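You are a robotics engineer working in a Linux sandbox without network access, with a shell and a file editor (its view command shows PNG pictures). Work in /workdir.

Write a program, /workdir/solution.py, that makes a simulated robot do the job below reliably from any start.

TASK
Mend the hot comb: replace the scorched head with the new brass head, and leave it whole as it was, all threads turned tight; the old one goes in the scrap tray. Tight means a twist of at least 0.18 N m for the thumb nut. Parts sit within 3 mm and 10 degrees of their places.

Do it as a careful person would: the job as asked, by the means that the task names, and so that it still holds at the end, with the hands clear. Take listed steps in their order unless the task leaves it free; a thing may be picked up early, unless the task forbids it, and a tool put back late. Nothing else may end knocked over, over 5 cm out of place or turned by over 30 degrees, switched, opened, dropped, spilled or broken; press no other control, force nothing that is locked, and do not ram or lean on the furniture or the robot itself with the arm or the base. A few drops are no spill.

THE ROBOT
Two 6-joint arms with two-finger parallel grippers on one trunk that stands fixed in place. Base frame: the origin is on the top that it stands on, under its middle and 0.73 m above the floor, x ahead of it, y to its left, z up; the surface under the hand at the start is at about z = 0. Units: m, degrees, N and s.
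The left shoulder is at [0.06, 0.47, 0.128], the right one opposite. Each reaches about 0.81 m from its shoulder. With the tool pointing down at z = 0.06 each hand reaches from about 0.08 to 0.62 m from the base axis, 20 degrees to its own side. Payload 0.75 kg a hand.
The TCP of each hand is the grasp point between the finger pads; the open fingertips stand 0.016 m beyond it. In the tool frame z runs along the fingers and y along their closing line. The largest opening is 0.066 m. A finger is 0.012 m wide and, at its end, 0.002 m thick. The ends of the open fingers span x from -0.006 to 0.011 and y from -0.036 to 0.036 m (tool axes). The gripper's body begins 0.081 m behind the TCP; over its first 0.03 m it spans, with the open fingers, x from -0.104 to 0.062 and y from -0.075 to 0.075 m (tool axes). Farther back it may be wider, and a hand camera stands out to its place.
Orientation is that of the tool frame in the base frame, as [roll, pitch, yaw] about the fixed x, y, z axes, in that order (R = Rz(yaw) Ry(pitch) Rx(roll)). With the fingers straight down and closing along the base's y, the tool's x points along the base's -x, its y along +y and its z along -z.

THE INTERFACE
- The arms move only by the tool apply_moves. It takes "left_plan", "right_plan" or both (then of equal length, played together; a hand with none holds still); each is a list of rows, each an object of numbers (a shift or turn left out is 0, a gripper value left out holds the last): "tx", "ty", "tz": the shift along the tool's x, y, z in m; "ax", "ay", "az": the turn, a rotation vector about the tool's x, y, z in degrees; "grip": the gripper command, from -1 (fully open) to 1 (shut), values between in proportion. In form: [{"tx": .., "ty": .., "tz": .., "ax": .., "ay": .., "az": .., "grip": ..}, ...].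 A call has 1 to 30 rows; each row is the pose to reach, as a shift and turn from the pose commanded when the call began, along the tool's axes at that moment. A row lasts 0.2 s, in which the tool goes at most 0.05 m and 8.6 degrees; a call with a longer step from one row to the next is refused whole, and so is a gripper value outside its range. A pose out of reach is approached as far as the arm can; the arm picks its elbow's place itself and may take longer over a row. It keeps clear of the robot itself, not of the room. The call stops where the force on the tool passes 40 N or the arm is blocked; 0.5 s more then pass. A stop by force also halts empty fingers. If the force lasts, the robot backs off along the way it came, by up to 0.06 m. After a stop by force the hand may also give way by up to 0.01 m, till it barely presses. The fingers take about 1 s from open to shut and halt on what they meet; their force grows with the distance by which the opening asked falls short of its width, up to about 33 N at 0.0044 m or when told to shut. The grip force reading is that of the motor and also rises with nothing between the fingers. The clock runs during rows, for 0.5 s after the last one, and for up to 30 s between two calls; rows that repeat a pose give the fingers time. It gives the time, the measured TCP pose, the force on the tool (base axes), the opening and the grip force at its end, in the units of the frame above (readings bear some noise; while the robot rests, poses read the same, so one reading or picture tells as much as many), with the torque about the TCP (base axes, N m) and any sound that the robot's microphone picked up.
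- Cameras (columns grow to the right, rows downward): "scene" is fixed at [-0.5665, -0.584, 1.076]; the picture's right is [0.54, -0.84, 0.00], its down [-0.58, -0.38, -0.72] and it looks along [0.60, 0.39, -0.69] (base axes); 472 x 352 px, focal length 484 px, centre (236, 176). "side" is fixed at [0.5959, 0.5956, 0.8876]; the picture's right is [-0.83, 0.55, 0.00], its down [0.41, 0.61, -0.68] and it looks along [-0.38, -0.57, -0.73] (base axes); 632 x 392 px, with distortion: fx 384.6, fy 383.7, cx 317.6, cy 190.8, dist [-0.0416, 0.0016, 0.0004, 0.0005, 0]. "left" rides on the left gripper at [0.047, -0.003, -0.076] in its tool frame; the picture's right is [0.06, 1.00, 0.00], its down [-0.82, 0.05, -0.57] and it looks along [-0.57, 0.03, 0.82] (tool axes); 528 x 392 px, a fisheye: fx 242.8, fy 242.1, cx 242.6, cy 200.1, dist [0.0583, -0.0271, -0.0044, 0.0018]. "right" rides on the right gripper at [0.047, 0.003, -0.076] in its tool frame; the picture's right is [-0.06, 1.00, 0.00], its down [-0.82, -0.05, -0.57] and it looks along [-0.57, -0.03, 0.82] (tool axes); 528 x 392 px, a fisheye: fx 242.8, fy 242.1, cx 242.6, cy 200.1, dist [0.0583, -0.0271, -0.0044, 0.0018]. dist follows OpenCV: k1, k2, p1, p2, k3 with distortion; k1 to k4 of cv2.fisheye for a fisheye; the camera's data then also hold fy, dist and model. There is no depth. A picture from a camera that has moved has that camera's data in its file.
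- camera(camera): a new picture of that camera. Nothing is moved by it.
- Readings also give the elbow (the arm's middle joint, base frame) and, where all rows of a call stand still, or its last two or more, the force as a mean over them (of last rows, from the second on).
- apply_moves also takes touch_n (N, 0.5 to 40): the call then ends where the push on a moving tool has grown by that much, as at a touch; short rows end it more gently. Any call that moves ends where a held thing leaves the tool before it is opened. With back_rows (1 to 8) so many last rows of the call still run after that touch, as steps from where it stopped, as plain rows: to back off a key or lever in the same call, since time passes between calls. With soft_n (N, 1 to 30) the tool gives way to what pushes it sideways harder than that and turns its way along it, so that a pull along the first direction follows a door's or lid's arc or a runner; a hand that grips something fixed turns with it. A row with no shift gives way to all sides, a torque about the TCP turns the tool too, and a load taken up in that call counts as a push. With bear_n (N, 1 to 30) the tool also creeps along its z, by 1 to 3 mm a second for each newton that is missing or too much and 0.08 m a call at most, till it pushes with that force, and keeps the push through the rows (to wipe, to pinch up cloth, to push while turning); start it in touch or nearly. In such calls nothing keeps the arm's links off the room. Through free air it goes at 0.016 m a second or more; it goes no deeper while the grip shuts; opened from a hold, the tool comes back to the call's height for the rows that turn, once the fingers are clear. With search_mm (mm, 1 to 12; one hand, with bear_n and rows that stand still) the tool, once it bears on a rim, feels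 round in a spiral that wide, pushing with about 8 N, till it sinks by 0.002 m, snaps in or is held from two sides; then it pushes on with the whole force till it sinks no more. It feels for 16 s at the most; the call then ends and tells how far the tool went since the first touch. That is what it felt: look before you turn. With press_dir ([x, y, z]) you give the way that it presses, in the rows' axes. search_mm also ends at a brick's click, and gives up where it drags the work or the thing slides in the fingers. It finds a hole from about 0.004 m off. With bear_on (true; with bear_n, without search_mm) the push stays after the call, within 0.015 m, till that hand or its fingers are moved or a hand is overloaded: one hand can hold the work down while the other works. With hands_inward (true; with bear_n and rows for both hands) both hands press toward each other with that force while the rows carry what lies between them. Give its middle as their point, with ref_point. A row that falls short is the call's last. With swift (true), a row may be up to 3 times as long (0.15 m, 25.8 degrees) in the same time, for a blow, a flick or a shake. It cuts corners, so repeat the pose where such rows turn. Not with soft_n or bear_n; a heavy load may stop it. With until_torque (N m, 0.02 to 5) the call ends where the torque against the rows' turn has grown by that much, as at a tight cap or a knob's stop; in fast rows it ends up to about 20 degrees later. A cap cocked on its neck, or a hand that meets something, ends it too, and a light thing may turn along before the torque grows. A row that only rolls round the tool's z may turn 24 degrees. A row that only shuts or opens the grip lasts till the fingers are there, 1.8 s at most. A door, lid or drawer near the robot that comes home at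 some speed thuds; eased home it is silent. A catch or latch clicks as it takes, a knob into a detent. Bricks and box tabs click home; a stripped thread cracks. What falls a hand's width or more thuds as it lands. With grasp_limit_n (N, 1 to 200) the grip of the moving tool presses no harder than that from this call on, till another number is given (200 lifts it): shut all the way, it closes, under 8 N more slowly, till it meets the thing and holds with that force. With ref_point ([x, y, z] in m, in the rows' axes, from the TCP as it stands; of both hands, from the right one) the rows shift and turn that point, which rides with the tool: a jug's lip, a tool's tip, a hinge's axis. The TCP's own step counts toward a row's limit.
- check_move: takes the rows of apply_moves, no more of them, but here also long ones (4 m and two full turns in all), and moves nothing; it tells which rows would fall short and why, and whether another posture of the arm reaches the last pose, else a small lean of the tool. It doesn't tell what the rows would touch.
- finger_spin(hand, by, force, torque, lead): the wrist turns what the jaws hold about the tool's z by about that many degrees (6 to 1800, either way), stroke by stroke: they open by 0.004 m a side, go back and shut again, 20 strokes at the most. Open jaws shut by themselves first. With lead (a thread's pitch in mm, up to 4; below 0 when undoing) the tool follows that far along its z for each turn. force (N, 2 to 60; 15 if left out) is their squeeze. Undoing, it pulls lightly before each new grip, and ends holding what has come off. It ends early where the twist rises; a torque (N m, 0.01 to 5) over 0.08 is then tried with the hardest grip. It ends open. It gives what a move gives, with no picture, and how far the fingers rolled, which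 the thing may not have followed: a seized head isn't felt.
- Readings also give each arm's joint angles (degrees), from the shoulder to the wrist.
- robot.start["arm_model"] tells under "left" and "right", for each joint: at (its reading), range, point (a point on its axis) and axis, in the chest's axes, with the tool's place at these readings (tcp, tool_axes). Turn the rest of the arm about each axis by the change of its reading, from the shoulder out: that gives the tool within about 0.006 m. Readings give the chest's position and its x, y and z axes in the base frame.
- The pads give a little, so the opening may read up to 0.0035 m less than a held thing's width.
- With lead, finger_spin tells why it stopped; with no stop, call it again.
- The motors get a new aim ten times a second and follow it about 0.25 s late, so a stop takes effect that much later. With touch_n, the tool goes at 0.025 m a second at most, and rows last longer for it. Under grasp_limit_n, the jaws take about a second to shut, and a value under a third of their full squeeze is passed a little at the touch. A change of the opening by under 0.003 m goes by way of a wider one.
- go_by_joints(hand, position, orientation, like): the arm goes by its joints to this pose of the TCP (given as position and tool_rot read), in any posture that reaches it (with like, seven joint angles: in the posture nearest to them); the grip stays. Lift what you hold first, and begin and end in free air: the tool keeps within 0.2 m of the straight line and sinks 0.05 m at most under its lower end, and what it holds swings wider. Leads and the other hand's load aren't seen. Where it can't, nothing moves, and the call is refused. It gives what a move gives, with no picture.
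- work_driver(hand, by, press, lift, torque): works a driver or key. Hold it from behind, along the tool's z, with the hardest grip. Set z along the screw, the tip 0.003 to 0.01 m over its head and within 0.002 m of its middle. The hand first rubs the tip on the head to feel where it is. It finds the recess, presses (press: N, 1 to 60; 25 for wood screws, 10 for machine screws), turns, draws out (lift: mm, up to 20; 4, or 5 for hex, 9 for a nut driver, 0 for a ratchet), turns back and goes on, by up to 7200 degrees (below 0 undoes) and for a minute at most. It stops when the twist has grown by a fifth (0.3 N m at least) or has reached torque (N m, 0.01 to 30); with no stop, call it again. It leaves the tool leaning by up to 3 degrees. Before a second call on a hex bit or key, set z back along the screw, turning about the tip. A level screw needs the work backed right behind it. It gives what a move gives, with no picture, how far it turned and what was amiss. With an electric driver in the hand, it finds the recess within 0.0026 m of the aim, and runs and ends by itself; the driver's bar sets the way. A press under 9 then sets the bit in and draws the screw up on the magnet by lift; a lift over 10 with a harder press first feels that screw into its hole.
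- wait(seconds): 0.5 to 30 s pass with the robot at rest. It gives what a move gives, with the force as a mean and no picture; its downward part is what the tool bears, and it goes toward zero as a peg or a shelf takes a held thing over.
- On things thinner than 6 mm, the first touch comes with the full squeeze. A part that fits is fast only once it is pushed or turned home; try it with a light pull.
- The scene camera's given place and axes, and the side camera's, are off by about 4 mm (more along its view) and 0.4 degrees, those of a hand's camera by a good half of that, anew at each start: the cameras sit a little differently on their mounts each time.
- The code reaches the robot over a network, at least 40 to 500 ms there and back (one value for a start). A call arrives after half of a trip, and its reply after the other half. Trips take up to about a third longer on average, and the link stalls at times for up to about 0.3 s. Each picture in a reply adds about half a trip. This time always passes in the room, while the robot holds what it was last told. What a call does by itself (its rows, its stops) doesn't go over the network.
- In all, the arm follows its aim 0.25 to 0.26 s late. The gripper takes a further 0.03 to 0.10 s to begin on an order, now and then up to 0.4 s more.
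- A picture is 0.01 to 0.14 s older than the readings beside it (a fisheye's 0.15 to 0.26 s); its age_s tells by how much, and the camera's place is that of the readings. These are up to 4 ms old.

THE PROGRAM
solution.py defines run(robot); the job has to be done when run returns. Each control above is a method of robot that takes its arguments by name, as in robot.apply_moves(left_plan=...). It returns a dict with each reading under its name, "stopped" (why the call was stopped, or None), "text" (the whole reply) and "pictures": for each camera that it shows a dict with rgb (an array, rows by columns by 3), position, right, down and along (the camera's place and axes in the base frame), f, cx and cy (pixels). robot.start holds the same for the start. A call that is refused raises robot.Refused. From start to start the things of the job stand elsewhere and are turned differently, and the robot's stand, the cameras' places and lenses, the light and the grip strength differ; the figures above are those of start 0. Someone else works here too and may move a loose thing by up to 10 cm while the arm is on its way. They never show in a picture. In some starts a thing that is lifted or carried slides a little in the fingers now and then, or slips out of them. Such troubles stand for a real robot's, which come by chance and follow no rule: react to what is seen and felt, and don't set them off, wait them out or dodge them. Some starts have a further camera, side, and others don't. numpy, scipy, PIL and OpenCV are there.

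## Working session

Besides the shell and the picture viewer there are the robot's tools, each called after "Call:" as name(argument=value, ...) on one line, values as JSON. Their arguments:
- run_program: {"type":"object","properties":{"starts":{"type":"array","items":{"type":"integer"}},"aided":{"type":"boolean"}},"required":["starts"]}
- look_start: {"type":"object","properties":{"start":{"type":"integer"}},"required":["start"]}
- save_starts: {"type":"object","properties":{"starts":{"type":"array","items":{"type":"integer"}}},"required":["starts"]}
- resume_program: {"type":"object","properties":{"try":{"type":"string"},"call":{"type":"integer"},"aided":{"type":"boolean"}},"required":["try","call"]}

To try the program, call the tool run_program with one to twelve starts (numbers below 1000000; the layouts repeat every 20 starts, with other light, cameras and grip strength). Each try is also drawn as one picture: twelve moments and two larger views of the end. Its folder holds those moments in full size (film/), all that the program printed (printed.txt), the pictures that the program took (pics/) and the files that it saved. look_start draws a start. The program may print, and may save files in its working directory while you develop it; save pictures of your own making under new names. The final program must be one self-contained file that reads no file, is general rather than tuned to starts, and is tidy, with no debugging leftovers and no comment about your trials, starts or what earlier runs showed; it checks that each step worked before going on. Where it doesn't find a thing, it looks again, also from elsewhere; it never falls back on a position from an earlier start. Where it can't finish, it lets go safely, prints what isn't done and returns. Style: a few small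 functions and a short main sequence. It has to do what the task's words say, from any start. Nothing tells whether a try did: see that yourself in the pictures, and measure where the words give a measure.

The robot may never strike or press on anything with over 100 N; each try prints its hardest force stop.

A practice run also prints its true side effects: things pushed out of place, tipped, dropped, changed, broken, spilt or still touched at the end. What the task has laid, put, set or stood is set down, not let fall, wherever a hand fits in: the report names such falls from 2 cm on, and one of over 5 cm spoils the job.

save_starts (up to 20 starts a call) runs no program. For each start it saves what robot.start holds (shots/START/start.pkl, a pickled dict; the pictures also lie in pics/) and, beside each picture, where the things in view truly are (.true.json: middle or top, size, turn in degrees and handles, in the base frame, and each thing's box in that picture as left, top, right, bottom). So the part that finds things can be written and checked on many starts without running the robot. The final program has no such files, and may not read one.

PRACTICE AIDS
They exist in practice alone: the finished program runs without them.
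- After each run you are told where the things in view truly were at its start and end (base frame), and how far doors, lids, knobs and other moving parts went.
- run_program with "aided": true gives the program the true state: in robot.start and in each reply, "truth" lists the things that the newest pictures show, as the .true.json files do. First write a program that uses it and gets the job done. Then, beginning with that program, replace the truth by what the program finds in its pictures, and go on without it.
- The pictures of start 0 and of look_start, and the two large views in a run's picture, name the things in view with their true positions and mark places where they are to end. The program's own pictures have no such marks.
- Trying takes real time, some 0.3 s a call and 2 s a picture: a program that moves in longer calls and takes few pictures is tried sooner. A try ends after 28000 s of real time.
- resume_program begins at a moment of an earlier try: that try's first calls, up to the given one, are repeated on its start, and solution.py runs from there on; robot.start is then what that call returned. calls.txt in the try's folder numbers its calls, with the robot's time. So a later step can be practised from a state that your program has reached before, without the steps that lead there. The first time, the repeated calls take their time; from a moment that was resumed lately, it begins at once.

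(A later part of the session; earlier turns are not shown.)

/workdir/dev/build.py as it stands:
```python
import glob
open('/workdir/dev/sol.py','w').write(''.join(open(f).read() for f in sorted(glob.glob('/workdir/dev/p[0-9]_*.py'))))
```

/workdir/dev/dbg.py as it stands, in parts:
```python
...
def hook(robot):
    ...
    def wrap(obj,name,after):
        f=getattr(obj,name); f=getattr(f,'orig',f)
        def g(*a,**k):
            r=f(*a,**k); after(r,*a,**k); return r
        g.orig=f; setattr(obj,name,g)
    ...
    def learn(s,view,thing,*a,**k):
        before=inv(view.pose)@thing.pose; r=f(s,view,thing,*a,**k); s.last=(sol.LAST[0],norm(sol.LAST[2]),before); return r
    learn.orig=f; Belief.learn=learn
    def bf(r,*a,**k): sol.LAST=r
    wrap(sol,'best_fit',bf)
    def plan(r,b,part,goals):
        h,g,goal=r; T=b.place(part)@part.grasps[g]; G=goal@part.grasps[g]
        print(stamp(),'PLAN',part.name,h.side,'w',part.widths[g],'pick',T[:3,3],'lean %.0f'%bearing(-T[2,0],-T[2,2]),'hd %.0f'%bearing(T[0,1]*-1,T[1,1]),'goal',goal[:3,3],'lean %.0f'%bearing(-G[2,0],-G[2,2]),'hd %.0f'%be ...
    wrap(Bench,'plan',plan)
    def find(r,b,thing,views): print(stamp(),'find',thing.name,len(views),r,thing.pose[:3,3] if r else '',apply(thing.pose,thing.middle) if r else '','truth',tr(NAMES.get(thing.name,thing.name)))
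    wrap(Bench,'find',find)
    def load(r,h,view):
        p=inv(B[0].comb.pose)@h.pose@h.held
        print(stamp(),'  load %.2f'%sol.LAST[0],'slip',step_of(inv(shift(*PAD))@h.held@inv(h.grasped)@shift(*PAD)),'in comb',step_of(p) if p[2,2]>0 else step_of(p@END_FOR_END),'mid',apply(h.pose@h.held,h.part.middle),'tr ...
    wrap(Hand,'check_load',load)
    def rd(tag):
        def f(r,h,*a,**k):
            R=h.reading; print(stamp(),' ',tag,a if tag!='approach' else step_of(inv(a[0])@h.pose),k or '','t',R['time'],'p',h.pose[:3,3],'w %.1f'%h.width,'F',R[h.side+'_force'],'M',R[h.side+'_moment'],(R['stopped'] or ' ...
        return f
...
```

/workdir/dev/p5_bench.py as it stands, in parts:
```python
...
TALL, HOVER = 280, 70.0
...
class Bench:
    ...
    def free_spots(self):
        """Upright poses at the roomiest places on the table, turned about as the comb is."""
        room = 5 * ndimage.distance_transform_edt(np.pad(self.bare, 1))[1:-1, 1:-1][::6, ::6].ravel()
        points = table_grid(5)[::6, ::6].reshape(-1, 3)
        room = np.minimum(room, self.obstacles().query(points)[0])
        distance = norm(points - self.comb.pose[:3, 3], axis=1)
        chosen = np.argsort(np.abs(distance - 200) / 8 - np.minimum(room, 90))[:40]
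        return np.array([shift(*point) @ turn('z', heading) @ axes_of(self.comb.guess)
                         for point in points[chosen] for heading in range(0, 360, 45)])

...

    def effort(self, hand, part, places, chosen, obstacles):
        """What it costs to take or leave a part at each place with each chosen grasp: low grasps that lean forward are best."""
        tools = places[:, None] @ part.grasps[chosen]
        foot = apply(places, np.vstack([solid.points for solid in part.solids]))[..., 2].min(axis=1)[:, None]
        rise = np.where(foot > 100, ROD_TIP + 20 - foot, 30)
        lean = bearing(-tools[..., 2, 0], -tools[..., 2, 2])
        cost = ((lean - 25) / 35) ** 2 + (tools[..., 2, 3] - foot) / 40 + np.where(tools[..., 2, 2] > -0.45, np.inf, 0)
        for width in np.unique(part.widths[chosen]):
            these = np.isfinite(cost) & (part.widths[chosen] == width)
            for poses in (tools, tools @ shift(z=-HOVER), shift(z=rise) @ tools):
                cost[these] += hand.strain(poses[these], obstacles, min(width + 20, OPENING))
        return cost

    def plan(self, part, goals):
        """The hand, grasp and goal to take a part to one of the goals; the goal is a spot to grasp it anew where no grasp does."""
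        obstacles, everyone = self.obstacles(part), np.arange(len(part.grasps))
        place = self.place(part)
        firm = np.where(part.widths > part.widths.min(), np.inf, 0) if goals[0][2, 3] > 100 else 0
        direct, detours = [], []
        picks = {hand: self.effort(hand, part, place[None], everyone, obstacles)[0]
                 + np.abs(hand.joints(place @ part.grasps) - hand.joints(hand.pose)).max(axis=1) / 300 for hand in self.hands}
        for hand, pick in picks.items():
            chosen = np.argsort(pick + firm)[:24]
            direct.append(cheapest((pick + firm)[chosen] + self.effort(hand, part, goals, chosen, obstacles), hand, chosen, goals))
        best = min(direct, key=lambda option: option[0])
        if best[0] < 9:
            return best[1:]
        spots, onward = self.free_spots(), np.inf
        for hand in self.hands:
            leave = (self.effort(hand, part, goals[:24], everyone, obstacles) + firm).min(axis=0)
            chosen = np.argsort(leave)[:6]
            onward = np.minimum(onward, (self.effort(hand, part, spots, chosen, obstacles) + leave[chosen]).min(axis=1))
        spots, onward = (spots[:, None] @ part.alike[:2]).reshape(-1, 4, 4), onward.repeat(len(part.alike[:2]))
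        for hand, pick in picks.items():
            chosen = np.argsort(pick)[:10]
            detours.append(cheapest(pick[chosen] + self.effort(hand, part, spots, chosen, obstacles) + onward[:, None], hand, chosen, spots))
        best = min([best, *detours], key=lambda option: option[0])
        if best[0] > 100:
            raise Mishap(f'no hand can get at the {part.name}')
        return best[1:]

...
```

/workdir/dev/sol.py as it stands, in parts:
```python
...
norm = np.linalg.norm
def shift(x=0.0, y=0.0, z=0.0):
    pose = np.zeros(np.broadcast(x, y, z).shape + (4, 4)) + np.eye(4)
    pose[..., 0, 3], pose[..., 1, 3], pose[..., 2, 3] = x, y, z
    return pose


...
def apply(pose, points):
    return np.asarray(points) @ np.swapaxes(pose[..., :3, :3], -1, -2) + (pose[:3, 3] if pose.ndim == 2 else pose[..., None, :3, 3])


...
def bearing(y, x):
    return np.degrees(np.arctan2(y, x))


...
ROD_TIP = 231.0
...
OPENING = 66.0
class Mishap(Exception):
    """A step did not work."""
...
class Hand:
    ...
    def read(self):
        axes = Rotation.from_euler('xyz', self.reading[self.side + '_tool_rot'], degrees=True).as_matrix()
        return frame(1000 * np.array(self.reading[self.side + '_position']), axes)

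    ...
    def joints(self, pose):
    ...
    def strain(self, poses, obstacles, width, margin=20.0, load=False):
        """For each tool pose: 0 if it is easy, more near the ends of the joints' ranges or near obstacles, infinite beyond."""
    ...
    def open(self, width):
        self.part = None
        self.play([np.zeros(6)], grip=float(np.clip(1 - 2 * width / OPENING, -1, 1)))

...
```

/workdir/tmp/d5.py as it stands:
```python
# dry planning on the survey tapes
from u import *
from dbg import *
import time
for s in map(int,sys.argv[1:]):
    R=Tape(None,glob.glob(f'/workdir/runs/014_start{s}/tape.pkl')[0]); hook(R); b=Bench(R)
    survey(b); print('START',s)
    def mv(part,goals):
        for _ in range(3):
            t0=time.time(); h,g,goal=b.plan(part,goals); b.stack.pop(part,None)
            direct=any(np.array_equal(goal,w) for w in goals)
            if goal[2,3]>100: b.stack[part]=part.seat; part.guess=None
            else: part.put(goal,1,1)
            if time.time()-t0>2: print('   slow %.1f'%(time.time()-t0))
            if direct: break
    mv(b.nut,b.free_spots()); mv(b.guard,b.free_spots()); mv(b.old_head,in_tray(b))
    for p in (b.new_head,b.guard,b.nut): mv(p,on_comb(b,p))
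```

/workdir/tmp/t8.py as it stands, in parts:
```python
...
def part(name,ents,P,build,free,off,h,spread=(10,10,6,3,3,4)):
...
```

```bash
cd /workdir; python - <<'EOF'
p='dev/p5_bench.py'; s=open(p).read()
a=s.index("    def effort("); 
s=s[:a]+'''    def effort(self, hand, part, places, chosen, obstacles):
        """What it costs to take or leave a part at each place with each chosen grasp: low grasps that lean forward are best."""
        tools, widths = places[:, None] @ part.grasps[chosen], part.widths[chosen]
        foot = apply(places, np.vstack([solid.points for solid in part.solids]))[..., 2].min(axis=1)[:, None]
        on_rod, lean = foot > 100, bearing(-tools[..., 2, 0], -tools[..., 2, 2])
        cost = ((lean - 25) / 35) ** 2 + (tools[..., 2, 3] - foot) / np.where(on_rod, 10, 40) + norm(tools[..., :3, 3] - hand.shoulder, axis=2) / 400
        cost[(tools[..., 2, 2] > -0.45) | (on_rod & (widths > 40))] = np.inf
        for width in np.unique(widths):
            these = np.isfinite(cost) & (widths == width)
            for poses in (tools, tools @ shift(z=-HOVER), shift(z=np.where(on_rod, ROD_TIP + 20 - foot, 30)) @ tools):
                cost[these] += hand.strain(poses[these], obstacles, min(width + 20, OPENING))
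        return cost

    def cheapest(self, part, goals, onward, obstacles):
        """The best way to take a part to one of the goals in one grasp, as (cost, hand, grasp, goal)."""
        options, place = [(np.inf, None, None, None)], self.place(part)
        for hand in self.hands:
            pick = self.effort(hand, part, place[None], slice(None), obstacles)[0]
            pick += np.abs(hand.joints(place @ part.grasps) - hand.joints(hand.pose)).max(axis=1) / 300
            chosen = np.argsort(pick)[:min(np.sum(pick < 100), 20000 // len(goals))]
            if len(chosen):
                costs = pick[chosen] + self.effort(hand, part, goals, chosen, obstacles) + np.reshape(onward, (-1, 1))
                goal, grasp = np.unravel_index(np.argmin(costs), costs.shape)
                options.append((costs[goal, grasp], hand, chosen[grasp], goals[goal]))
        return min(options, key=lambda option: option[0])

    def plan(self, part, goals):
        """The hand, grasp and goal to take a part to one of the goals, or first to a spot where it can be grasped anew."""
        obstacles = self.obstacles(part)
        options = [self.cheapest(part, goals, 0, obstacles)]
        if options[0][0] > 12:
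            spots, onward = self.free_spots(), np.inf
            for hand in self.hands:
                leave = self.effort(hand, part, goals[:24], slice(None), obstacles).min(axis=0)
                chosen = np.argsort(leave)[:6]
                onward = np.minimum(onward, (self.effort(hand, part, spots, chosen, obstacles) + leave[chosen]).min(axis=1))
            for alike in part.alike[:2]:
                options.append(self.cheapest(part, spots @ alike, onward, obstacles))
                options += [self.cheapest(part, spots @ stance @ alike, 40, obstacles) for stance in part.stances[1:]]
        cost, hand, grasp, goal = min(options, key=lambda option: option[0])
        if cost > 100:
            raise Mishap(f'no hand can get at the {part.name}')
        return hand, grasp, goal


'''
s=s.replace("np.minimum(room, 90))[:40]","np.minimum(room, 90))[:30]")
open(p,'w').write(s)
p='dev/dbg.py'; s=open(p).read()
s=s.replace("    wrap(Bench,'plan',plan)\n","    wrap(Bench,'plan',plan)\n    wrap(Bench,'cheapest',lambda r,*a:print('     opt %.1f'%r[0],end=''))\n")
open(p,'w').write(s)
EOF
python dev/build.py; cd tmp; (python d5.py 40 41 42 45 > o1.txt 2>&1 &  python d5.py 46 49 50 56 > o2.txt 2>&1; wait); cat o1.txt o2.txt | grep -v find | grep -v "PLAN thumb\|PLAN heat"
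```

```text
START 40
     opt 7.8[23] PLAN scorched head left w 18.5 pick [181.    1.  167.8] lean 40 hd -100 goal [236.1 250.8   3.9] lean 40 hd -100 direct
     opt inf     opt inf     opt 43.9     opt inf     opt inf     opt inf     opt inf[23] PLAN brass head right w 44.8 pick [  84.  -251.3   16.2] lean 0 hd 84 goal [ 340.  -250.     9.2] lean 0 hd 30 DETOUR
     opt inf     opt inf     opt 43.2     opt inf     opt 14.4     opt inf     opt inf[23] PLAN brass head right w 44.8 pick [ 315.4 -279.4   15.1] lean -30 hd 30 goal [ 280. -160.   72.] lean 60 hd 18 DETOUR
     opt 7.8[23] PLAN brass head right w 18.5 pick [ 281.3 -162.3   33.2] lean 30 hd 120 goal [180.2  -3.4 135.2] lean 30 hd 80 direct
START 41
     opt 8.0[23] PLAN scorched head left w 18.5 pick [133.5 -46.6 167.6] lean 40 hd -100 goal [176.9 195.7   3.9] lean 40 hd -25 direct
     opt 11.3[23] PLAN brass head right w 18.5 pick [174.9  22.2  47.4] lean 10 hd -58 goal [132.6 -50.9 135. ] lean 10 hd 80 direct
START 42
     opt 8.0[22] PLAN scorched head right w 18.5 pick [ 133.2 -126.4  168.3] lean 30 hd 79 goal [184.  130.4   3.9] lean 30 hd 124 direct
     opt 13.4     opt 14.9     opt inf     opt inf     opt inf     opt inf     opt inf[22] PLAN brass head right w 18.5 pick [ 79.7 -62.9  46.9] lean 0 hd 74 goal [ 133.6 -123.6  135.1] lean 0 hd 79 direct
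START 45
     opt 8.3[23] PLAN scorched head left w 18.5 pick [243.9 -80.5 167.8] lean 40 hd -100 goal [296.2 169.9   3.8] lean 40 hd -84 direct
     opt inf     opt inf     opt 43.3     opt inf     opt 14.9     opt inf     opt inf[23] PLAN brass head right w 44.8 pick [ 298.9 -159.    15. ] lean -30 hd -105 goal [  40. -160.   72.] lean 60 hd 33 DETOUR
     opt 7.5[23] PLAN brass head right w 18.5 pick [  41.9 -161.9   33.2] lean 30 hd 135 goal [243.2 -84.9 135.2] lean 30 hd 80 direct
START 46
     opt 8.1[23] PLAN scorched head left w 18.5 pick [309.   -9.5 167.8] lean 40 hd -100 goal [359.8 243.5   3.8] lean 40 hd -71 direct
     opt inf     opt 11.8     opt inf     opt inf     opt inf     opt 48.4     opt inf[23] PLAN brass head right w 18.5 pick [350.6 -78.6  33.4] lean 20 hd 76 goal [ 400. -250.    0.] lean 20 hd -90 DETOUR
   slow 2.4
     opt 7.9[23] PLAN brass head right w 18.5 pick [ 400.  -252.6   33.2] lean 30 hd 90 goal [308.4 -13.9 135.3] lean 30 hd 80 direct
START 49
     opt 7.9[23] PLAN scorched head left w 18.5 pick [312.8  52.2 167.7] lean 40 hd -101 goal [366.4 304.8   3.9] lean 40 hd -72 direct
     opt inf     opt inf     opt 43.6     opt inf     opt 14.9     opt inf     opt inf[23] PLAN brass head right w 44.8 pick [ 483.  -162.6   15. ] lean -30 hd -40 goal [ 160. -160.   72.] lean 60 hd 18 DETOUR
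     opt 7.9[23] PLAN brass head right w 18.5 pick [ 161.3 -162.3   33.2] lean 30 hd 120 goal [312.   47.7 135.1] lean 30 hd 79 direct
START 50
     opt 7.9[22] PLAN scorched head left w 18.5 pick [136.4 -44.4 167.8] lean 40 hd -100 goal [197.7 204.9   3.9] lean 40 hd -115 direct
     opt 11.3[22] PLAN brass head right w 18.5 pick [ 189.4 -171.2   47.3] lean 20 hd 55 goal [135.6 -48.6 135.2] lean 20 hd 80 direct
START 56
     opt 7.7[22] PLAN scorched head left w 18.5 pick [209.5  22.  167.6] lean 40 hd -99 goal [262.4 277.8   3.9] lean 40 hd -99 direct
     opt inf     opt inf     opt inf     opt 43.8     opt 18.5     opt inf     opt 43.8[22] PLAN brass head right w 18.5 pick [113.8 -36.2  17.2] lean -30 hd -118 goal [ 280. -220.   72.] lean 60 hd -15 DETOUR
   slow 2.3
     opt 7.8[22] PLAN brass head right w 18.5 pick [ 277.4 -219.3   33.2] lean 30 hd -15 goal [208.8  17.8 135.1] lean 30 hd 81 direct
```

Call:
run_program(starts=[47], aided=true)

```text
start 47: the program ran to its end; ended at 481 s after 283 calls; force stops 0; side effects: none; picture: runs/015_start47/film.png
truly, at the start (base frame, m): brass head middle [0.132, -0.204, 0.036], turned -149.0 degrees; heat guard middle [0.244, -0.098, 0.213], turned -100.0 degrees; thumb nut middle [0.246, -0.085, 0.229], turned -100.0 degrees; scorched head middle [0.244, -0.099, 0.171], turned -100.0 degrees; scrap top [0.301, 0.159, 0.004], turned -100.0 degrees; black hair swatch middle [0.262, 0.339, 0.009], turned 176.0 degrees; peg block middle [0.212, -0.272, 0.017], turned -100.0 degrees; scrap tray middle [0.301, 0.159, 0.013], turned -100.0 degrees
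truly, at the end (base frame, m): brass head middle [0.244, -0.099, 0.171], turned -100.0 degrees; heat guard middle [0.243, -0.098, 0.213], turned -100.0 degrees; thumb nut middle [0.246, -0.085, 0.235], turned 128.0 degrees; scorched head middle [0.305, 0.151, 0.04], turned -84.0 degrees; scrap top [0.301, 0.159, 0.004], turned -100.0 degrees; peg block middle [0.212, -0.272, 0.017], turned -100.0 degrees; black hair swatch middle [0.262, 0.339, 0.009], turned 176.0 degrees; scrap tray middle [0.301, 0.159, 0.013], turned -100.0 degrees; leaflet middle [0.514, 0.115, 0.133], turned -112.0 degrees
t 462.6 p [248.3 -86.3 260.3] w 25.9 F [4.4, 6.6, 3.8] M [-0.13, 0.11, 0.06]  
[270]   load 0.60 slip [-0.3 -0.   0.2 -0.1 -0.1  0.5] in comb [   0.    -0.5  238.5    0.2    0.7 -120. ] mid [248.5 -85.8 248.7] truth (array([243., -87., 250.]), 129.0, 1)
[270]   see comb 0.77 |x| 1.2 at [248.3 -84.3   0.3] yaw -100.5 dhand [ 0.2  0.4 -0.1  0.  -0.  -0. ]
[272]   approach [ 0.7 -0.1  0.7 -0.2 -0.2 -0.1]  t 465.1 p [249.  -86.7 253.5] w 25.9 F [2.7, 6.2, 2.9] M [-0.19, 0.08, -0.01]  
[273]   load 0.57 slip [-0.2 -0.1  0.  -0.3  0.1  0.9] in comb [   0.5    0.1  231.8   -0.2   -0.4 -120.3] mid [249.1 -86.3 242. ] truth (array([244., -87., 243.]), 129.0, 1)
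[273]   see comb 0.75 |x| 0.9 at [248.3 -84.3   0.3] yaw -100.5 dhand [ 0.   0.3 -0.2  0.  -0.  -0. ]
[274]   press (5,) {'rows': 8} t 467.6 p [248.9 -86.6 250.6] w 25.9 F [2.2, 4.0, 9.6] M [-0.24, 0.04, 0.03]  
[275]   load 0.62 slip [-0.3 -0.   0.2 -0.2 -0.   0.4] in comb [  -0.2   -0.   228.7   -1.     0.7 -119.8] mid [249.1 -85.8 239. ] truth (array([244., -87., 240.]), 129.0, 2)
[275]   see comb 0.74 |x| 0.6 at [248.3 -84.3   0.3] yaw -100.5 dhand [-0.1  0.  -0.1  0.   0.   0. ]
[276]   press (5,) {'rows': 8} t 470.2 p [248.9 -86.5 250.7] w 25.9 F [3.0, 4.9, 9.3] M [-0.14, 0.08, 0.01]  
[277]   load 0.61 slip [-0.3 -0.   0.1 -0.1  0.   0.5] in comb [  -0.1    0.   228.9   -1.1    0.7 -119.9] mid [249.1 -85.8 239.1] truth (array([244., -87., 240.]), 129.0, 2)
[277]   see comb 0.74 |x| 0.6 at [248.3 -84.3   0.3] yaw -100.5 dhand [ 0.1 -0.1 -0.1 -0.  -0.  -0. ]
[278]   press (6,) {'search_mm': 4} t 474.7 p [250.5 -84.7 246. ] w 25.9 F [-0.5, -1.6, -1.7] M [0.0, -0.18, -0.01] stopped in row 6 (right hand): it sank and bears again, or is held from two sides; the commanded pose is now t ['the right tool went since the first touch: [0.0018, 0.0015, -0.005]']
[279]   load 0.61 slip [-0.3 -0.1 -0.  -0.1  1.9  0.2] in comb [  -1.9    1.4  224.3    0.8    0.  -120.1] mid [250.8 -84.1 234.5] truth (array([246., -85., 235.]), 128.0, 0)
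[279]   see comb 0.73 |x| 0.5 at [248.3 -84.3   0.3] yaw -100.5 dhand [-0.   0.1 -0.1  0.  -0.  -0. ]
[280]   press (5,) {'rows': 8} t 477.2 p [250.5 -84.8 246. ] w 25.9 F [0.4, 0.0, 8.0] M [-0.33, 0.13, 0.03]  
[281]   load 0.61 slip [-0.4 -0.   0.2 -0.1  2.2  0.2] in comb [  -2.1    1.3  224.2    0.5    0.2 -120.2] mid [250.7 -83.9 234.5] truth (array([246., -85., 235.]), 128.0, 0)
[281]   see comb 0.75 |x| 0.5 at [248.3 -84.3   0.3] yaw -100.5 dhand [-0.1  0.1 -0.1  0.  -0.  -0. ]
```

```bash
cd /workdir
cut -c1-200 runs/015_start47/printed.txt | grep -v "roll\|shut" | sed 's/truth (array(/T/; s/stopped in row.*hand): //' | head -135
```

```text
[23] find comb 8 True [247.7 -87.4  -0. ] [247.8 -87.4  14.6] T[246., -85., 229.]), -100.0, 0)
[23] find brass head 8 True [ 145.3 -201.5   -0.1] [ 133.5 -207.9   35.9] T[ 132., -204.,   36.]), -149.0, 0)
[23] find scrap tray 8 True [303.4 153.7  -0.1] [303.4 153.8  12.4] T[301., 159.,  13.]), -100.0, 0)
[30]   see comb 0.71 |x| 1.4 at [247.2 -87.2   0.3] yaw -100.8 dhand [ 2.   0.7  1.1  0.1 -0.2  0. ]
[33]   see comb 0.70 |x| 2.7 at [247.4 -86.8   0.3] yaw -100.5 dhand [ 1.3 -0.6 -0.2 -0.2 -0.1  0.6]
[35]   see comb 0.69 |x| 2.7 at [248.  -85.5   0.3] yaw -100.6 dhand [-0.2  0.4 -0.3 -0.1 -0.2 -0.7]
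[37]   see comb 0.53 |x| 1.4 at [247.9 -85.4   0.3] yaw -100.6 dhand [-0.1  0.4  0.1  0.  -0.   0.1]
[39]   approach [-1.2  0.1  0.2 -0.1  0.3 -0.4]  t 94.3 p [249.2 -85.4 242.1] w 65.9 F [2.7, 5.0, 1.2] M [0.04, 0.01, 0.01]  
[40]   approach [-0.6 -0.3  4.7 -0.1  0.6  0.2]  t 95.3 p [249.3 -86.1 237.6] w 65.9 F [4.4, 8.8, 4.3] M [-0.13, 0.15, 0.0]  
     opt 4.8[79] PLAN thumb nut right w 26.0 pick [248.3 -89.1 246.5] lean 30 hd 79 goal [  10. -190.    0.] lean 30 hd 30 direct
[81]   see comb 0.65 |x| 0.4 at [247.9 -85.3   0.3] yaw -100.6 dhand [-0.2  0.3  0.   0.   0.  -0.1]
[84]   see comb 0.62 |x| 0.7 at [247.9 -85.3   0.3] yaw -100.6 dhand [ 0.1 -0.2 -0.4 -0.  -0.  -0. ]
[88]   approach [ 0.4 -1.9  0.2  0.6  0.2  0.2]  t 192.3 p [250.2 -89.6 246.2] w 50.0 F [1.1, 0.9, 3.2] M [-0.11, 0.1, 0.0]  
[91]   load 0.54 slip [-0.2 -0.1  0.3  0.   0.6  0. ] in comb [  1.   -0.1 244.6  -0.2  -1.1   0.4] mid [248.7 -87.3 254.9] T[245., -86., 255.]), -111.0, 0)
[95]   load 0.52 slip [-0.8  0.   0.8  0.1  1.7 -0.3] in comb [ 146.2 -213.8   29.2    0.2   -1.2  -49.3] mid [  11.1 -189.7   40. ] T[  14., -191.,   39.]), -161.0, 1)
[99]   approach [ 0.2 -0.  -0.4  0.   0.2 -0.1]  t 208.9 p [   6.2 -192.3   26.9] w 25.4 F [-0.5, 0.3, 3.9] M [-0.1, -0.16, -0.07]  
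[100]   press (4,) {'rows': 8} t 211.1 p [   6.7 -191.6   21.9] w 25.4 F [-0.4, 1.1, 4.8] M [-0.01, 0.1, 0.05]  
[103]   see thumb nut 0.64 |x| 0.3 at [  11.2 -189.5    0. ] yaw -150.0 dhand [-1.4  0.4  0.2 -0.   0.1 -0.2]
     opt 5.2[103] PLAN heat guard right w 26.5 pick [248.1 -89.  227. ] lean 30 hd 79 goal [ 340. -340.    0.] lean 30 hd 75 direct
[107]   see comb 0.66 |x| 0.5 at [247.7 -85.3   0.3] yaw -100.6 dhand [-0.4  0.1  0.6  0.   0.1  0. ]
[110]   see comb 0.68 |x| 0.7 at [247.7 -85.3   0.3] yaw -100.6 dhand [ 0.3 -0.2  0.1 -0.  -0.   0. ]
[114]   approach [ 0.1 -0.7  0.   0.  -0.   0.2]  t 231.2 p [248.8 -89.2 226.9] w 50.2 F [2.1, 0.0, 2.9] M [-0.12, 0.15, 0.07]  
[117]   load 0.71 slip [-0.6 -0.   1.3 -0.3 -0.3  0.4] in comb [ -0.4   0.5 242.4  -0.6  -0.8  -0.1] mid [247.  -98.4 248.8] T[243., -99., 249.]), -100.0, 1)
[120]   load 0.72 slip [-0.6 -0.   1.4 -0.3 -0.2  0.4] in comb [233.4 139.9  35.4   1.1   0.1  -4.7] mid [ 339.1 -352.7   40.1] T[ 335., -350.,   41.]), -105.0, 1)
[124]   approach [-0.4 -1.1 -0.8  0.2  0.1  0.4]  t 245.0 p [ 340.1 -343.5   27.4] w 25.4 F [0.0, -1.7, 3.7] M [0.04, 0.14, 0.14]  
[125]   press (4,) {'rows': 8} t 247.2 p [ 341.8 -342.1   18.9] w 25.4 F [-0.5, -2.2, 10.9] M [0.05, 0.27, 0.16]  
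[128]   see heat guard 0.84 |x| 0.7 at [ 341.8 -340.9    0. ] yaw -105.6 dhand [ 2.8 -0.5  0.4 -0.   0.1  0.1]
     opt 8.2[128] PLAN scorched head left w 18.5 pick [249.4 -81.1 167.9] lean 40 hd -101 goal [301.9 169.1   3.8] lean 40 hd -85 direct
[133]   see comb 0.71 |x| 1.4 at [248.  -84.7   0.3] yaw -100.5 dhand [ 2.5  1.2 -3.8  0.1  0.1  0.1]
[136]   see comb 0.67 |x| 0.5 at [248.  -84.7   0.3] yaw -100.5 dhand [-0.   0.  -0.2 -0.  -0.   0. ]
[140]   approach [-0.1  0.8  0.1 -0.2 -0.  -0.4]  t 271.7 p [250.3 -81.3 167.9] w 42.9 F [-3.1, 8.2, -1.5] M [-0.12, -0.01, 0.07]  
[144]   load 0.81 slip [ 0.7 -0.   0.8  0.  -0.9  0.1] in comb [ -0.6  -0.5 259.4   0.5  -1.8  -0.3] mid [246.2 -97.4 296.1] T[243., -98., 295.]), -101.0, 1)
[147]   load 0.85 slip [ 0.7 -0.1  0.9  0.1 -0.7  0. ] in comb [-258.2    6.7   42.2    0.7   -0.9   15.7] mid [303.  154.8  79.8] T[302., 151.,  79.]), -85.0, 1)
[151]   approach [ 0.2 -0.1 -0.4  0.2  0.2 -0.3]  t 289.9 p [301.4 173.7  44.1] w 17.5 F [0.1, -0.2, 2.1] M [0.0, 0.1, -0.16]  
[152]   press (4,) {'rows': 8} t 292.2 p [303.6 171.4  37.6] w 17.5 F [1.9, -1.1, 5.8] M [-0.09, 0.16, -0.1]  
[155]   see scorched head 0.67 |x| 0.8 at [303.8 166.6   0. ] yaw -87.4 dhand [ 1.  -0.3  0.3 -0.3 -0.1 -3. ]
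     opt 7.4[155] PLAN brass head right w 18.5 pick [ 143.6 -198.9   33. ] lean 30 hd 29 goal [248.5 -85.2 135.3] lean 30 hd 79 direct
[160]   see brass head 0.37 |x| 0.7 at [ 145.9 -197.6    0. ] yaw -151.1 dhand [ 0.  0. -0.  0.  0.  0.]
[160] find brass head 1 True [ 142.1 -196.5    0.1] [ 152.2 -187.7   36. ] T[ 132., -204.,   36.]), -149.0, 0)
     opt 9.1[160] PLAN brass head right w 18.5 pick [ 142.6 -196.1   33.5] lean 20 hd -139 goal [248.5 -85.2 135.3] lean 20 hd 79 direct
[165]   see brass head 0.36 |x| 1.1 at [ 142.1 -196.5    0. ] yaw 41.0 dhand [-0. -0.  0. -0.  0. -0.]
[165] find brass head 1 True [ 145.6 -196.2    0. ] [ 134.1 -202.9   36. ] T[ 132., -204.,   36.]), -149.0, 0)
     opt 7.9[165] PLAN brass head right w 18.5 pick [ 143.4 -197.5   33.2] lean 30 hd 30 goal [248.5 -85.2 135.3] lean 30 hd 79 direct
[170]   see brass head 0.82 |x| 0.7 at [ 143.  -196.5    0. ] yaw -149.0 dhand [ 2.7 -1.6  0.3 -0.   0.1  0.9]
[173]   see brass head 0.74 |x| 1.0 at [ 142.8 -196.6   -0. ] yaw -148.9 dhand [-0.  -0.3 -0.2 -0.   0.1  0. ]
[177]   approach [ 1.  -0.8 -0.   0.3  0.2  0.1]  t 345.9 p [ 140.2 -199.2   32.7] w 42.4 F [-0.6, -1.1, 3.5] M [-0.07, 0.01, -0.07]  
[180]   load 0.64 slip [0.3 0.  0.7 0.6 0.6 1. ] in comb [135.  -81.7  23.1   0.8  -1.9 -49.8] mid [ 132.2 -207.9   59.4] T[ 132., -209.,   60.]), -151.0, 2)
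[183]   load 0.58 slip [0.5 0.1 0.6 0.5 0.6 1.1] in comb [  0.9  -0.1 250.9  -0.3  -0.2  -0.4] mid [246.8 -99.7 287.1] T[ 242., -100.,  288.]), -101.0, 0)
[183]   see comb 0.59 |x| 0.5 at [248.3 -84.3   0.3] yaw -100.5 dhand [ 0.5  0.5 -0.6  0.1 -0.1  0.1]
[185]   load 0.62 slip [ 0.6 -0.1  0.5  0.9  0.6  1.3] in comb [ -3.3 -21.4 246.4  -0.   -0.6  -0.2] mid [226.5 -91.5 282.9] T[222., -92., 283.]), -100.0, 0)
[185]   see comb 0.71 |x| 0.8 at [248.2 -84.3   0.3] yaw -100.5 dhand [-0.4 -0.3 -0.4 -0.  -0.   0. ]
[187]   load 0.61 slip [0.4 0.  0.6 0.5 0.5 1.1] in comb [  2.6  21.4 255.3  -0.    0.7   0.4] mid [ 267.5 -105.9  291.3] T[ 262., -106.,  291.]), -100.0, 1)
[187]   see comb 0.75 |x| 0.6 at [248.2 -84.2   0.3] yaw -100.5 dhand [-0.1  0.1 -0.2 -0.  -0.  -0.1]
[189]   load 0.61 slip [0.4 0.1 0.6 0.5 0.5 1. ] in comb [ -2.7   2.3 251.1  -0.2   0.1   0.4] mid [249.9 -96.8 287.3] T[246., -97., 287.]), -100.0, 0)
[189]   see comb 0.64 |x| 0.6 at [248.2 -84.2   0.3] yaw -100.5 dhand [ 0.2  0.2 -0.2 -0.  -0.  -0. ]
[192]   approach [ 0.7  0.3  0.5  0.3 -0.1  0.2]  t 364.4 p [248.4 -89.  271.4] w 17.5 F [4.7, 6.7, 3.1] M [-0.2, 0.01, 0.02]  
[193]   load 0.61 slip [0.3 0.  0.7 0.5 0.5 1. ] in comb [  0.2  -0.2 238.2   0.1   0.1  -0.4] mid [246.4 -99.1 274.4] T[242., -99., 274.]), -101.0, 0)
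[193]   see comb 0.68 |x| 0.5 at [248.2 -84.2   0.3] yaw -100.5 dhand [-0.1 -0.2 -0.1 -0.  -0.   0. ]
[195]   approach [-0.3  0.8 -2.3 -0.  -0.1 -0.2]  t 366.7 p [247.8 -89.5 267.8] w 17.5 F [3.4, 4.8, 2.4] M [-0.15, 0.07, 0.05]  
[196]   load 0.60 slip [0.4 0.1 0.7 0.5 0.5 1. ] in comb [  0.9  -0.8 234.6   0.    0.1   0.2] mid [245.9 -99.7 270.8] T[ 241., -100.,  271.]), -100.0, 0)
[196]   see comb 0.66 |x| 0.3 at [248.2 -84.2   0.3] yaw -100.5 dhand [-0.  -0.1 -0.1 -0.   0.  -0. ]
[197]   press (5,) {'rows': 8} t 369.1 p [248.9 -88.7 246.3] w 17.5 F [3.3, 4.9, 2.0] M [-0.12, -0.01, 0.06]  
[198]   load 0.60 slip [0.1 0.1 0.8 0.4 0.5 1. ] in comb [ -0.6   0.3 213.2   0.2   0.6   0.2] mid [246.9 -98.6 249.2] T[243., -99., 249.]), -100.0, 1)
[198]   see comb 0.67 |x| 0.5 at [248.2 -84.2   0.3] yaw -100.5 dhand [-0.1  0.1  0.1 -0.   0.  -0. ]
[199]   press (5,) {'rows': 8} t 371.7 p [248.9 -88.2 225.9] w 17.5 F [2.5, 3.8, 2.6] M [-0.13, 0.0, 0.01]  
[200]   load 0.64 slip [0.1 0.1 0.9 0.4 0.5 0.9] in comb [ -1.3   0.5 192.8   0.5   1.2   0.2] mid [246.9 -98.1 228.7] T[243., -99., 229.]), -100.0, 2)
[200]   see comb 0.66 |x| 0.6 at [248.2 -84.3   0.3] yaw -100.5 dhand [ 0.2  0.  -0.1 -0.   0.  -0. ]
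[201]   press (5,) {'rows': 8} t 374.1 p [249.  -87.9 218.7] w 17.5 F [2.2, 1.4, 6.2] M [-0.27, 0.03, 0.03]  
[202]   load 0.63 slip [0.3 0.1 0.7 0.5 0.5 0.9] in comb [ -1.7   0.7 185.6   0.7   1.5   0.2] mid [247.  -98.  221.5] T[243., -99., 221.]), -100.0, 2)
[202]   see comb 0.62 |x| 0.4 at [248.2 -84.3   0.3] yaw -100.5 dhand [-0.1  0.   0.1 -0.   0.  -0. ]
[203]   press (5,) {'rows': 8} t 376.7 p [249.  -87.8 216.1] w 17.5 F [4.2, 3.6, 5.2] M [-0.28, 0.02, 0.04]  
[204]   load 0.66 slip [0.6 0.1 0.5 0.5 0.8 0.9] in comb [ -1.2   0.7 183.    0.7   1.3   0.2] mid [247.  -98.3 218.9] T[243., -99., 219.]), -100.0, 2)
[204]   see comb 0.64 |x| 0.7 at [248.2 -84.3   0.3] yaw -100.5 dhand [-0.  -0.2 -0.  -0.   0.  -0. ]
[205]   press (6,) {'search_mm': 4} t 385.6 p [249.  -87.6 169.4] w 17.5 F [3.2, 2.5, 5.2] M [-0.27, 0.2, 0.06]  ['the right tool went since the first touch: [0.0003, 0.0, -0.0466]']
[206]   load 0.60 slip [ 1.3 -0.2  0.   0.6  2.   0.6] in comb [ -0.    1.1 136.3   0.7   0.   -0.3] mid [247.  -98.6 172.5] T[243., -99., 173.]), -100.0, 1)
[206]   see comb 0.61 |x| 1.3 at [248.3 -84.    0.3] yaw -100.5 dhand [-0.7  0.  -0.2 -0.   0.   0. ]
[207]   press (5,) {'rows': 8} t 388.1 p [249.2 -88.1 167.8] w 17.5 F [1.9, 1.2, 5.3] M [0.13, -0.07, -0.09]  
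[208]   load 0.60 slip [ 1.2 -0.1 -0.   0.5  1.9  0.5] in comb [  0.6   1.4 134.9   0.7   0.2  -0. ] mid [247.2 -99.1 171. ] T[243., -99., 171.]), -100.0, 1)
[208]   see comb 0.64 |x| 1.1 at [248.3 -84.    0.3] yaw -100.5 dhand [-0.3  0.1  0.2  0.   0.   0. ]
     opt 5.0[210] PLAN heat guard right w 26.5 pick [ 340.8 -341.1   19.9] lean 20 hd 74 goal [249.1 -85.3 207.3] lean 20 hd 79 direct
[213]   see heat guard 0.79 |x| 0.7 at [ 340.4 -338.9    0.1] yaw -105.5 dhand [-1.7 -0.8  0.5  0.   0.1  0.2]
[216]   see heat guard 0.78 |x| 1.7 at [ 340.6 -339.1   -0. ] yaw -105.6 dhand [ 0.3 -0.  -0.7 -0.1 -0.  -0.1]
[220]   approach [-0.1  0.9  0.2 -0.1 -0.  -0.3]  t 404.5 p [ 339.6 -339.3   19.8] w 50.5 F [-1.7, -1.2, 3.4] M [-0.04, 0.18, 0.12]  
[223]   load 0.77 slip [-1.3 -0.1  1.  -0.5  0.1 -1. ] in comb [233.3 130.4  23.   -1.1  -0.8  -3.9] mid [ 331.1 -349.8   27.6] T[ 327., -348.,   28.]), -104.0, 1)
[226]   load 0.79 slip [-1.3 -0.1  1.2 -0.4 -0.3 -1. ] in comb [ -2.2   1.6 244.4   0.1  -0.5   0. ] mid [249.  -96.2 250.7] T[245., -96., 250.]), -100.0, 1)
[226]   see comb 0.75 |x| 0.4 at [248.4 -84.2   0.3] yaw -100.5 dhand [ 0.5 -0.2 -0.2 -0.  -0.1  0.1]
[228]   load 0.79 slip [-1.3 -0.1  1.2 -0.4 -0.2 -1. ] in comb [ -1.7 -25.4 252.1   0.3  -0.    0.1] mid [222.3 -91.8 258.4] T[218., -92., 257.]), -100.0, 0)
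[228]   see comb 0.67 |x| 0.6 at [248.4 -84.3   0.3] yaw -100.5 dhand [-0.2  0.1  0.2  0.   0.  -0. ]
[230]   load 0.82 slip [-1.3 -0.   1.2 -0.6 -0.2 -0.9] in comb [  3.6  21.8 255.5  -0.2   0.4   0. ] mid [ 267.9 -105.8  261.5] T[ 263., -106.,  261.]), -100.0, 0)
[230]   see comb 0.71 |x| 0.7 at [248.4 -84.2   0.3] yaw -100.6 dhand [-0.1 -0.2  0.1 -0.   0.  -0. ]
[232]   load 0.80 slip [-1.3 -0.   1.2 -0.4 -0.2 -1. ] in comb [ -1.6   2.9 247.   -0.2  -0.2   0.1] mid [250.2 -97.1 253.2] T[246., -97., 253.]), -100.0, 1)
[232]   see comb 0.72 |x| 0.6 at [248.4 -84.2   0.3] yaw -100.5 dhand [ 0.2  0.  -0.1  0.  -0.   0. ]
[235]   approach [-0.3  1.5 -0.4 -0.4 -0.1 -0.1]  t 424.0 p [247.4 -87.3 259.9] w 25.4 F [4.0, 8.7, 3.8] M [-0.21, 0.04, -0.03]  
[236]   load 0.74 slip [-1.3 -0.   1.1 -0.3 -0.2 -1. ] in comb [ -0.2  -1.6 239.6  -0.2   0.1   0.1] mid [245.5 -97.6 245.8] T[241., -98., 245.]), -100.0, 1)
[236]   see comb 0.79 |x| 0.5 at [248.4 -84.2   0.3] yaw -100.5 dhand [ 0.1  0.  -0.1  0.  -0.   0. ]
[238]   approach [-0.6  0.3 -1.2  0.1 -0.2 -0. ]  t 426.3 p [248.6 -87.4 254.1] w 25.4 F [3.3, 6.2, 3.5] M [-0.16, 0.14, 0.02]  
[239]   load 0.78 slip [-1.3 -0.1  1.1 -0.3 -0.3 -1. ] in comb [ -0.3  -0.2 233.8   0.1   0.3   0. ] mid [246.8 -97.7 240. ] T[242., -98., 239.]), -100.0, 0)
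[239]   see comb 0.78 |x| 0.3 at [248.4 -84.2   0.3] yaw -100.5 dhand [-0.1  0.1  0.1  0.   0.   0. ]
[240]   press (5,) {'rows': 8} t 428.8 p [249.2 -87.1 231.2] w 25.4 F [2.8, 6.6, 2.0] M [-0.16, 0.07, 0.03]  
[241]   load 0.78 slip [-1.3 -0.   1.  -0.4 -0.2 -1. ] in comb [ -0.5   0.4 211.    0.2   0.4   0. ] mid [247.3 -97.5 217.1] T[243., -98., 216.]), -100.0, 0)
[241]   see comb 0.73 |x| 0.5 at [248.4 -84.2   0.3] yaw -100.5 dhand [-0.2  0.1  0.2 -0.   0.  -0. ]
[242]   press (5,) {'rows': 8} t 431.3 p [249.3 -86.8 227.5] w 25.4 F [2.5, 4.3, 8.1] M [-0.29, 0.07, 0.04]  
[243]   load 0.75 slip [-1.3 -0.   0.9 -0.4  0.8 -0.7] in comb [ -1.1   0.5 207.4   0.3   0.2  -0.3] mid [247.5 -96.9 213.6] T[243., -98., 213.]), -100.0, 0)
[243]   see comb 0.70 |x| 0.5 at [248.4 -84.2   0.3] yaw -100.5 dhand [-0.1 -0.1  0.1  0.   0.   0. ]
     opt 4.9[245] PLAN thumb nut right w 26.0 pick [  12.8 -190.7   21.4] lean 20 hd 150 goal [249.2 -85.6 225.3] lean 20 hd 79 direct
[247]   see thumb nut 0.60 |x| 0.4 at [  13.4 -190.2    0. ] yaw -149.6 dhand [-1.5  0.2  0.3 -0.1  0.   0.3]
[250]   see thumb nut 0.62 |x| 0.8 at [  13.3 -190.4    0. ] yaw -150.6 dhand [ 0.  -0.1  0.3 -0.1  0.  -0.9]
[254]   approach [ 0.   0.6 -0.4 -0.1  0.1 -0. ]  t 445.8 p [  13.7 -191.3   21.9] w 50.5 F [0.6, -0.2, 4.1] M [-0.15, 0.06, 0.13]  
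[257]   load 0.62 slip [-0.4 -0.   0.2  0.4 -0.2 -1. ] in comb [ 151.5 -211.4   22.9    0.7   -0.1  -49.5] mid [  12.7 -194.6   33.3] T[  12., -197.,   33.]), -162.0, 1)
[260]   load 0.61 slip [-0.2 -0.   0.  -0.1  0.1  0.6] in comb [  -2.3    1.7  248.4    0.    -2.  -121.5] mid [251.6 -83.7 258.7] T[247., -84., 259.]), 127.0, 1)
[260]   see comb 0.80 |x| 1.1 at [248.2 -84.2   0.3] yaw -100.5 dhand [ 0.8 -0.1 -0.1  0.  -0.1 -0. ]
[262]   load 0.63 slip [-0.3 -0.   0.2 -0.2 -0.   0.6] in comb [  -0.8  -22.8  248.5    0.2    0.2 -119.9] mid [226.9 -80.8 258.8] T[222., -83., 259.]), 129.0, 1)
[262]   see comb 0.78 |x| 1.1 at [248.3 -84.2   0.3] yaw -100.5 dhand [ 0.1  0.3  0.   0.1 -0.  -0. ]
[264]   load 0.61 slip [-0.2 -0.   0.  -0.1  0.1  0.5] in comb [   4.2   23.1  257.    -0.3    0.6 -120. ] mid [271.1 -94.3 267.2] T[266., -95., 268.]), 129.0, 1)
[264]   see comb 0.74 |x| 1.0 at [248.3 -84.3   0.3] yaw -100.5 dhand [-0.2  0.2  0.4  0.   0.  -0. ]
[266]   load 0.61 slip [-0.3 -0.   0.2 -0.2  0.   0.6] in comb [  -2.1    1.9  249.8   -0.     0.1 -120. ] mid [251.4 -84.1 260. ] T[246., -85., 261.]), 129.0, 1)
[266]   see comb 0.78 |x| 2.3 at [248.3 -84.3   0.3] yaw -100.5 dhand [-0.2 -1.   0.  -0.   0.   0. ]
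[269]   approach [ 0.3  0.7  0.5  0.4 -0.  -0.1]  t 462.6 p [248.3 -86.3 260.3] w 25.9 F [4.4, 6.6, 3.8] M [-0.13, 0.11, 0.06]  
[270]   load 0.60 slip [-0.3 -0.   0.2 -0.1 -0.1  0.5] in comb [   0.    -0.5  238.5    0.2    0.7 -120. ] mid [248.5 -85.8 248.7] T[243., -87., 250.]), 129.0, 1)
[270]   see comb 0.77 |x| 1.2 at [248.3 -84.3   0.3] yaw -100.5 dhand [ 0.2  0.4 -0.1  0.  -0.  -0. ]
[272]   approach [ 0.7 -0.1  0.7 -0.2 -0.2 -0.1]  t 465.1 p [249.  -86.7 253.5] w 25.9 F [2.7, 6.2, 2.9] M [-0.19, 0.08, -0.01]  
[273]   load 0.57 slip [-0.2 -0.1  0.  -0.3  0.1  0.9] in comb [   0.5    0.1  231.8   -0.2   -0.4 -120.3] mid [249.1 -86.3 242. ] T[244., -87., 243.]), 129.0, 1)
[273]   see comb 0.75 |x| 0.9 at [248.3 -84.3   0.3] yaw -100.5 dhand [ 0.   0.3 -0.2  0.  -0.  -0. ]
[274]   press (5,) {'rows': 8} t 467.6 p [248.9 -86.6 250.6] w 25.9 F [2.2, 4.0, 9.6] M [-0.24, 0.04, 0.03]  
[275]   load 0.62 slip [-0.3 -0.   0.2 -0.2 -0.   0.4] in comb [  -0.2   -0.   228.7   -1.     0.7 -119.8] mid [249.1 -85.8 239. ] T[244., -87., 240.]), 129.0, 2)
[275]   see comb 0.74 |x| 0.6 at [248.3 -84.3   0.3] yaw -100.5 dhand [-0.1  0.  -0.1  0.   0.   0. ]
[276]   press (5,) {'rows': 8} t 470.2 p [248.9 -86.5 250.7] w 25.9 F [3.0, 4.9, 9.3] M [-0.14, 0.08, 0.01]  
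[277]   load 0.61 slip [-0.3 -0.   0.1 -0.1  0.   0.5] in comb [  -0.1    0.   228.9   -1.1    0.7 -119.9] mid [249.1 -85.8 239.1] T[244., -87., 240.]), 129.0, 2)
[277]   see comb 0.74 |x| 0.6 at [248.3 -84.3   0.3] yaw -100.5 dhand [ 0.1 -0.1 -0.1 -0.  -0.  -0. ]
[278]   press (6,) {'search_mm': 4} t 474.7 p [250.5 -84.7 246. ] w 25.9 F [-0.5, -1.6, -1.7] M [0.0, -0.18, -0.01] it sank and bears again, or is held from two sides; t
[279]   load 0.61 slip [-0.3 -0.1 -0.  -0.1  1.9  0.2] in comb [  -1.9    1.4  224.3    0.8    0.  -120.1] mid [250.8 -84.1 234.5] T[246., -85., 235.]), 128.0, 0)
[279]   see comb 0.73 |x| 0.5 at [248.3 -84.3   0.3] yaw -100.5 dhand [-0.   0.1 -0.1  0.  -0.  -0. ]
[280]   press (5,) {'rows': 8} t 477.2 p [250.5 -84.8 246. ] w 25.9 F [0.4, 0.0, 8.0] M [-0.33, 0.13, 0.03]  
[281]   load 0.61 slip [-0.4 -0.   0.2 -0.1  2.2  0.2] in comb [  -2.1    1.3  224.2    0.5    0.2 -120.2] mid [250.7 -83.9 234.5] T[246., -85., 235.]), 128.0, 0)
[281]   see comb 0.75 |x| 0.5 at [248.3 -84.3   0.3] yaw -100.5 dhand [-0.1  0.1 -0.1  0.  -0.  -0. ]
```

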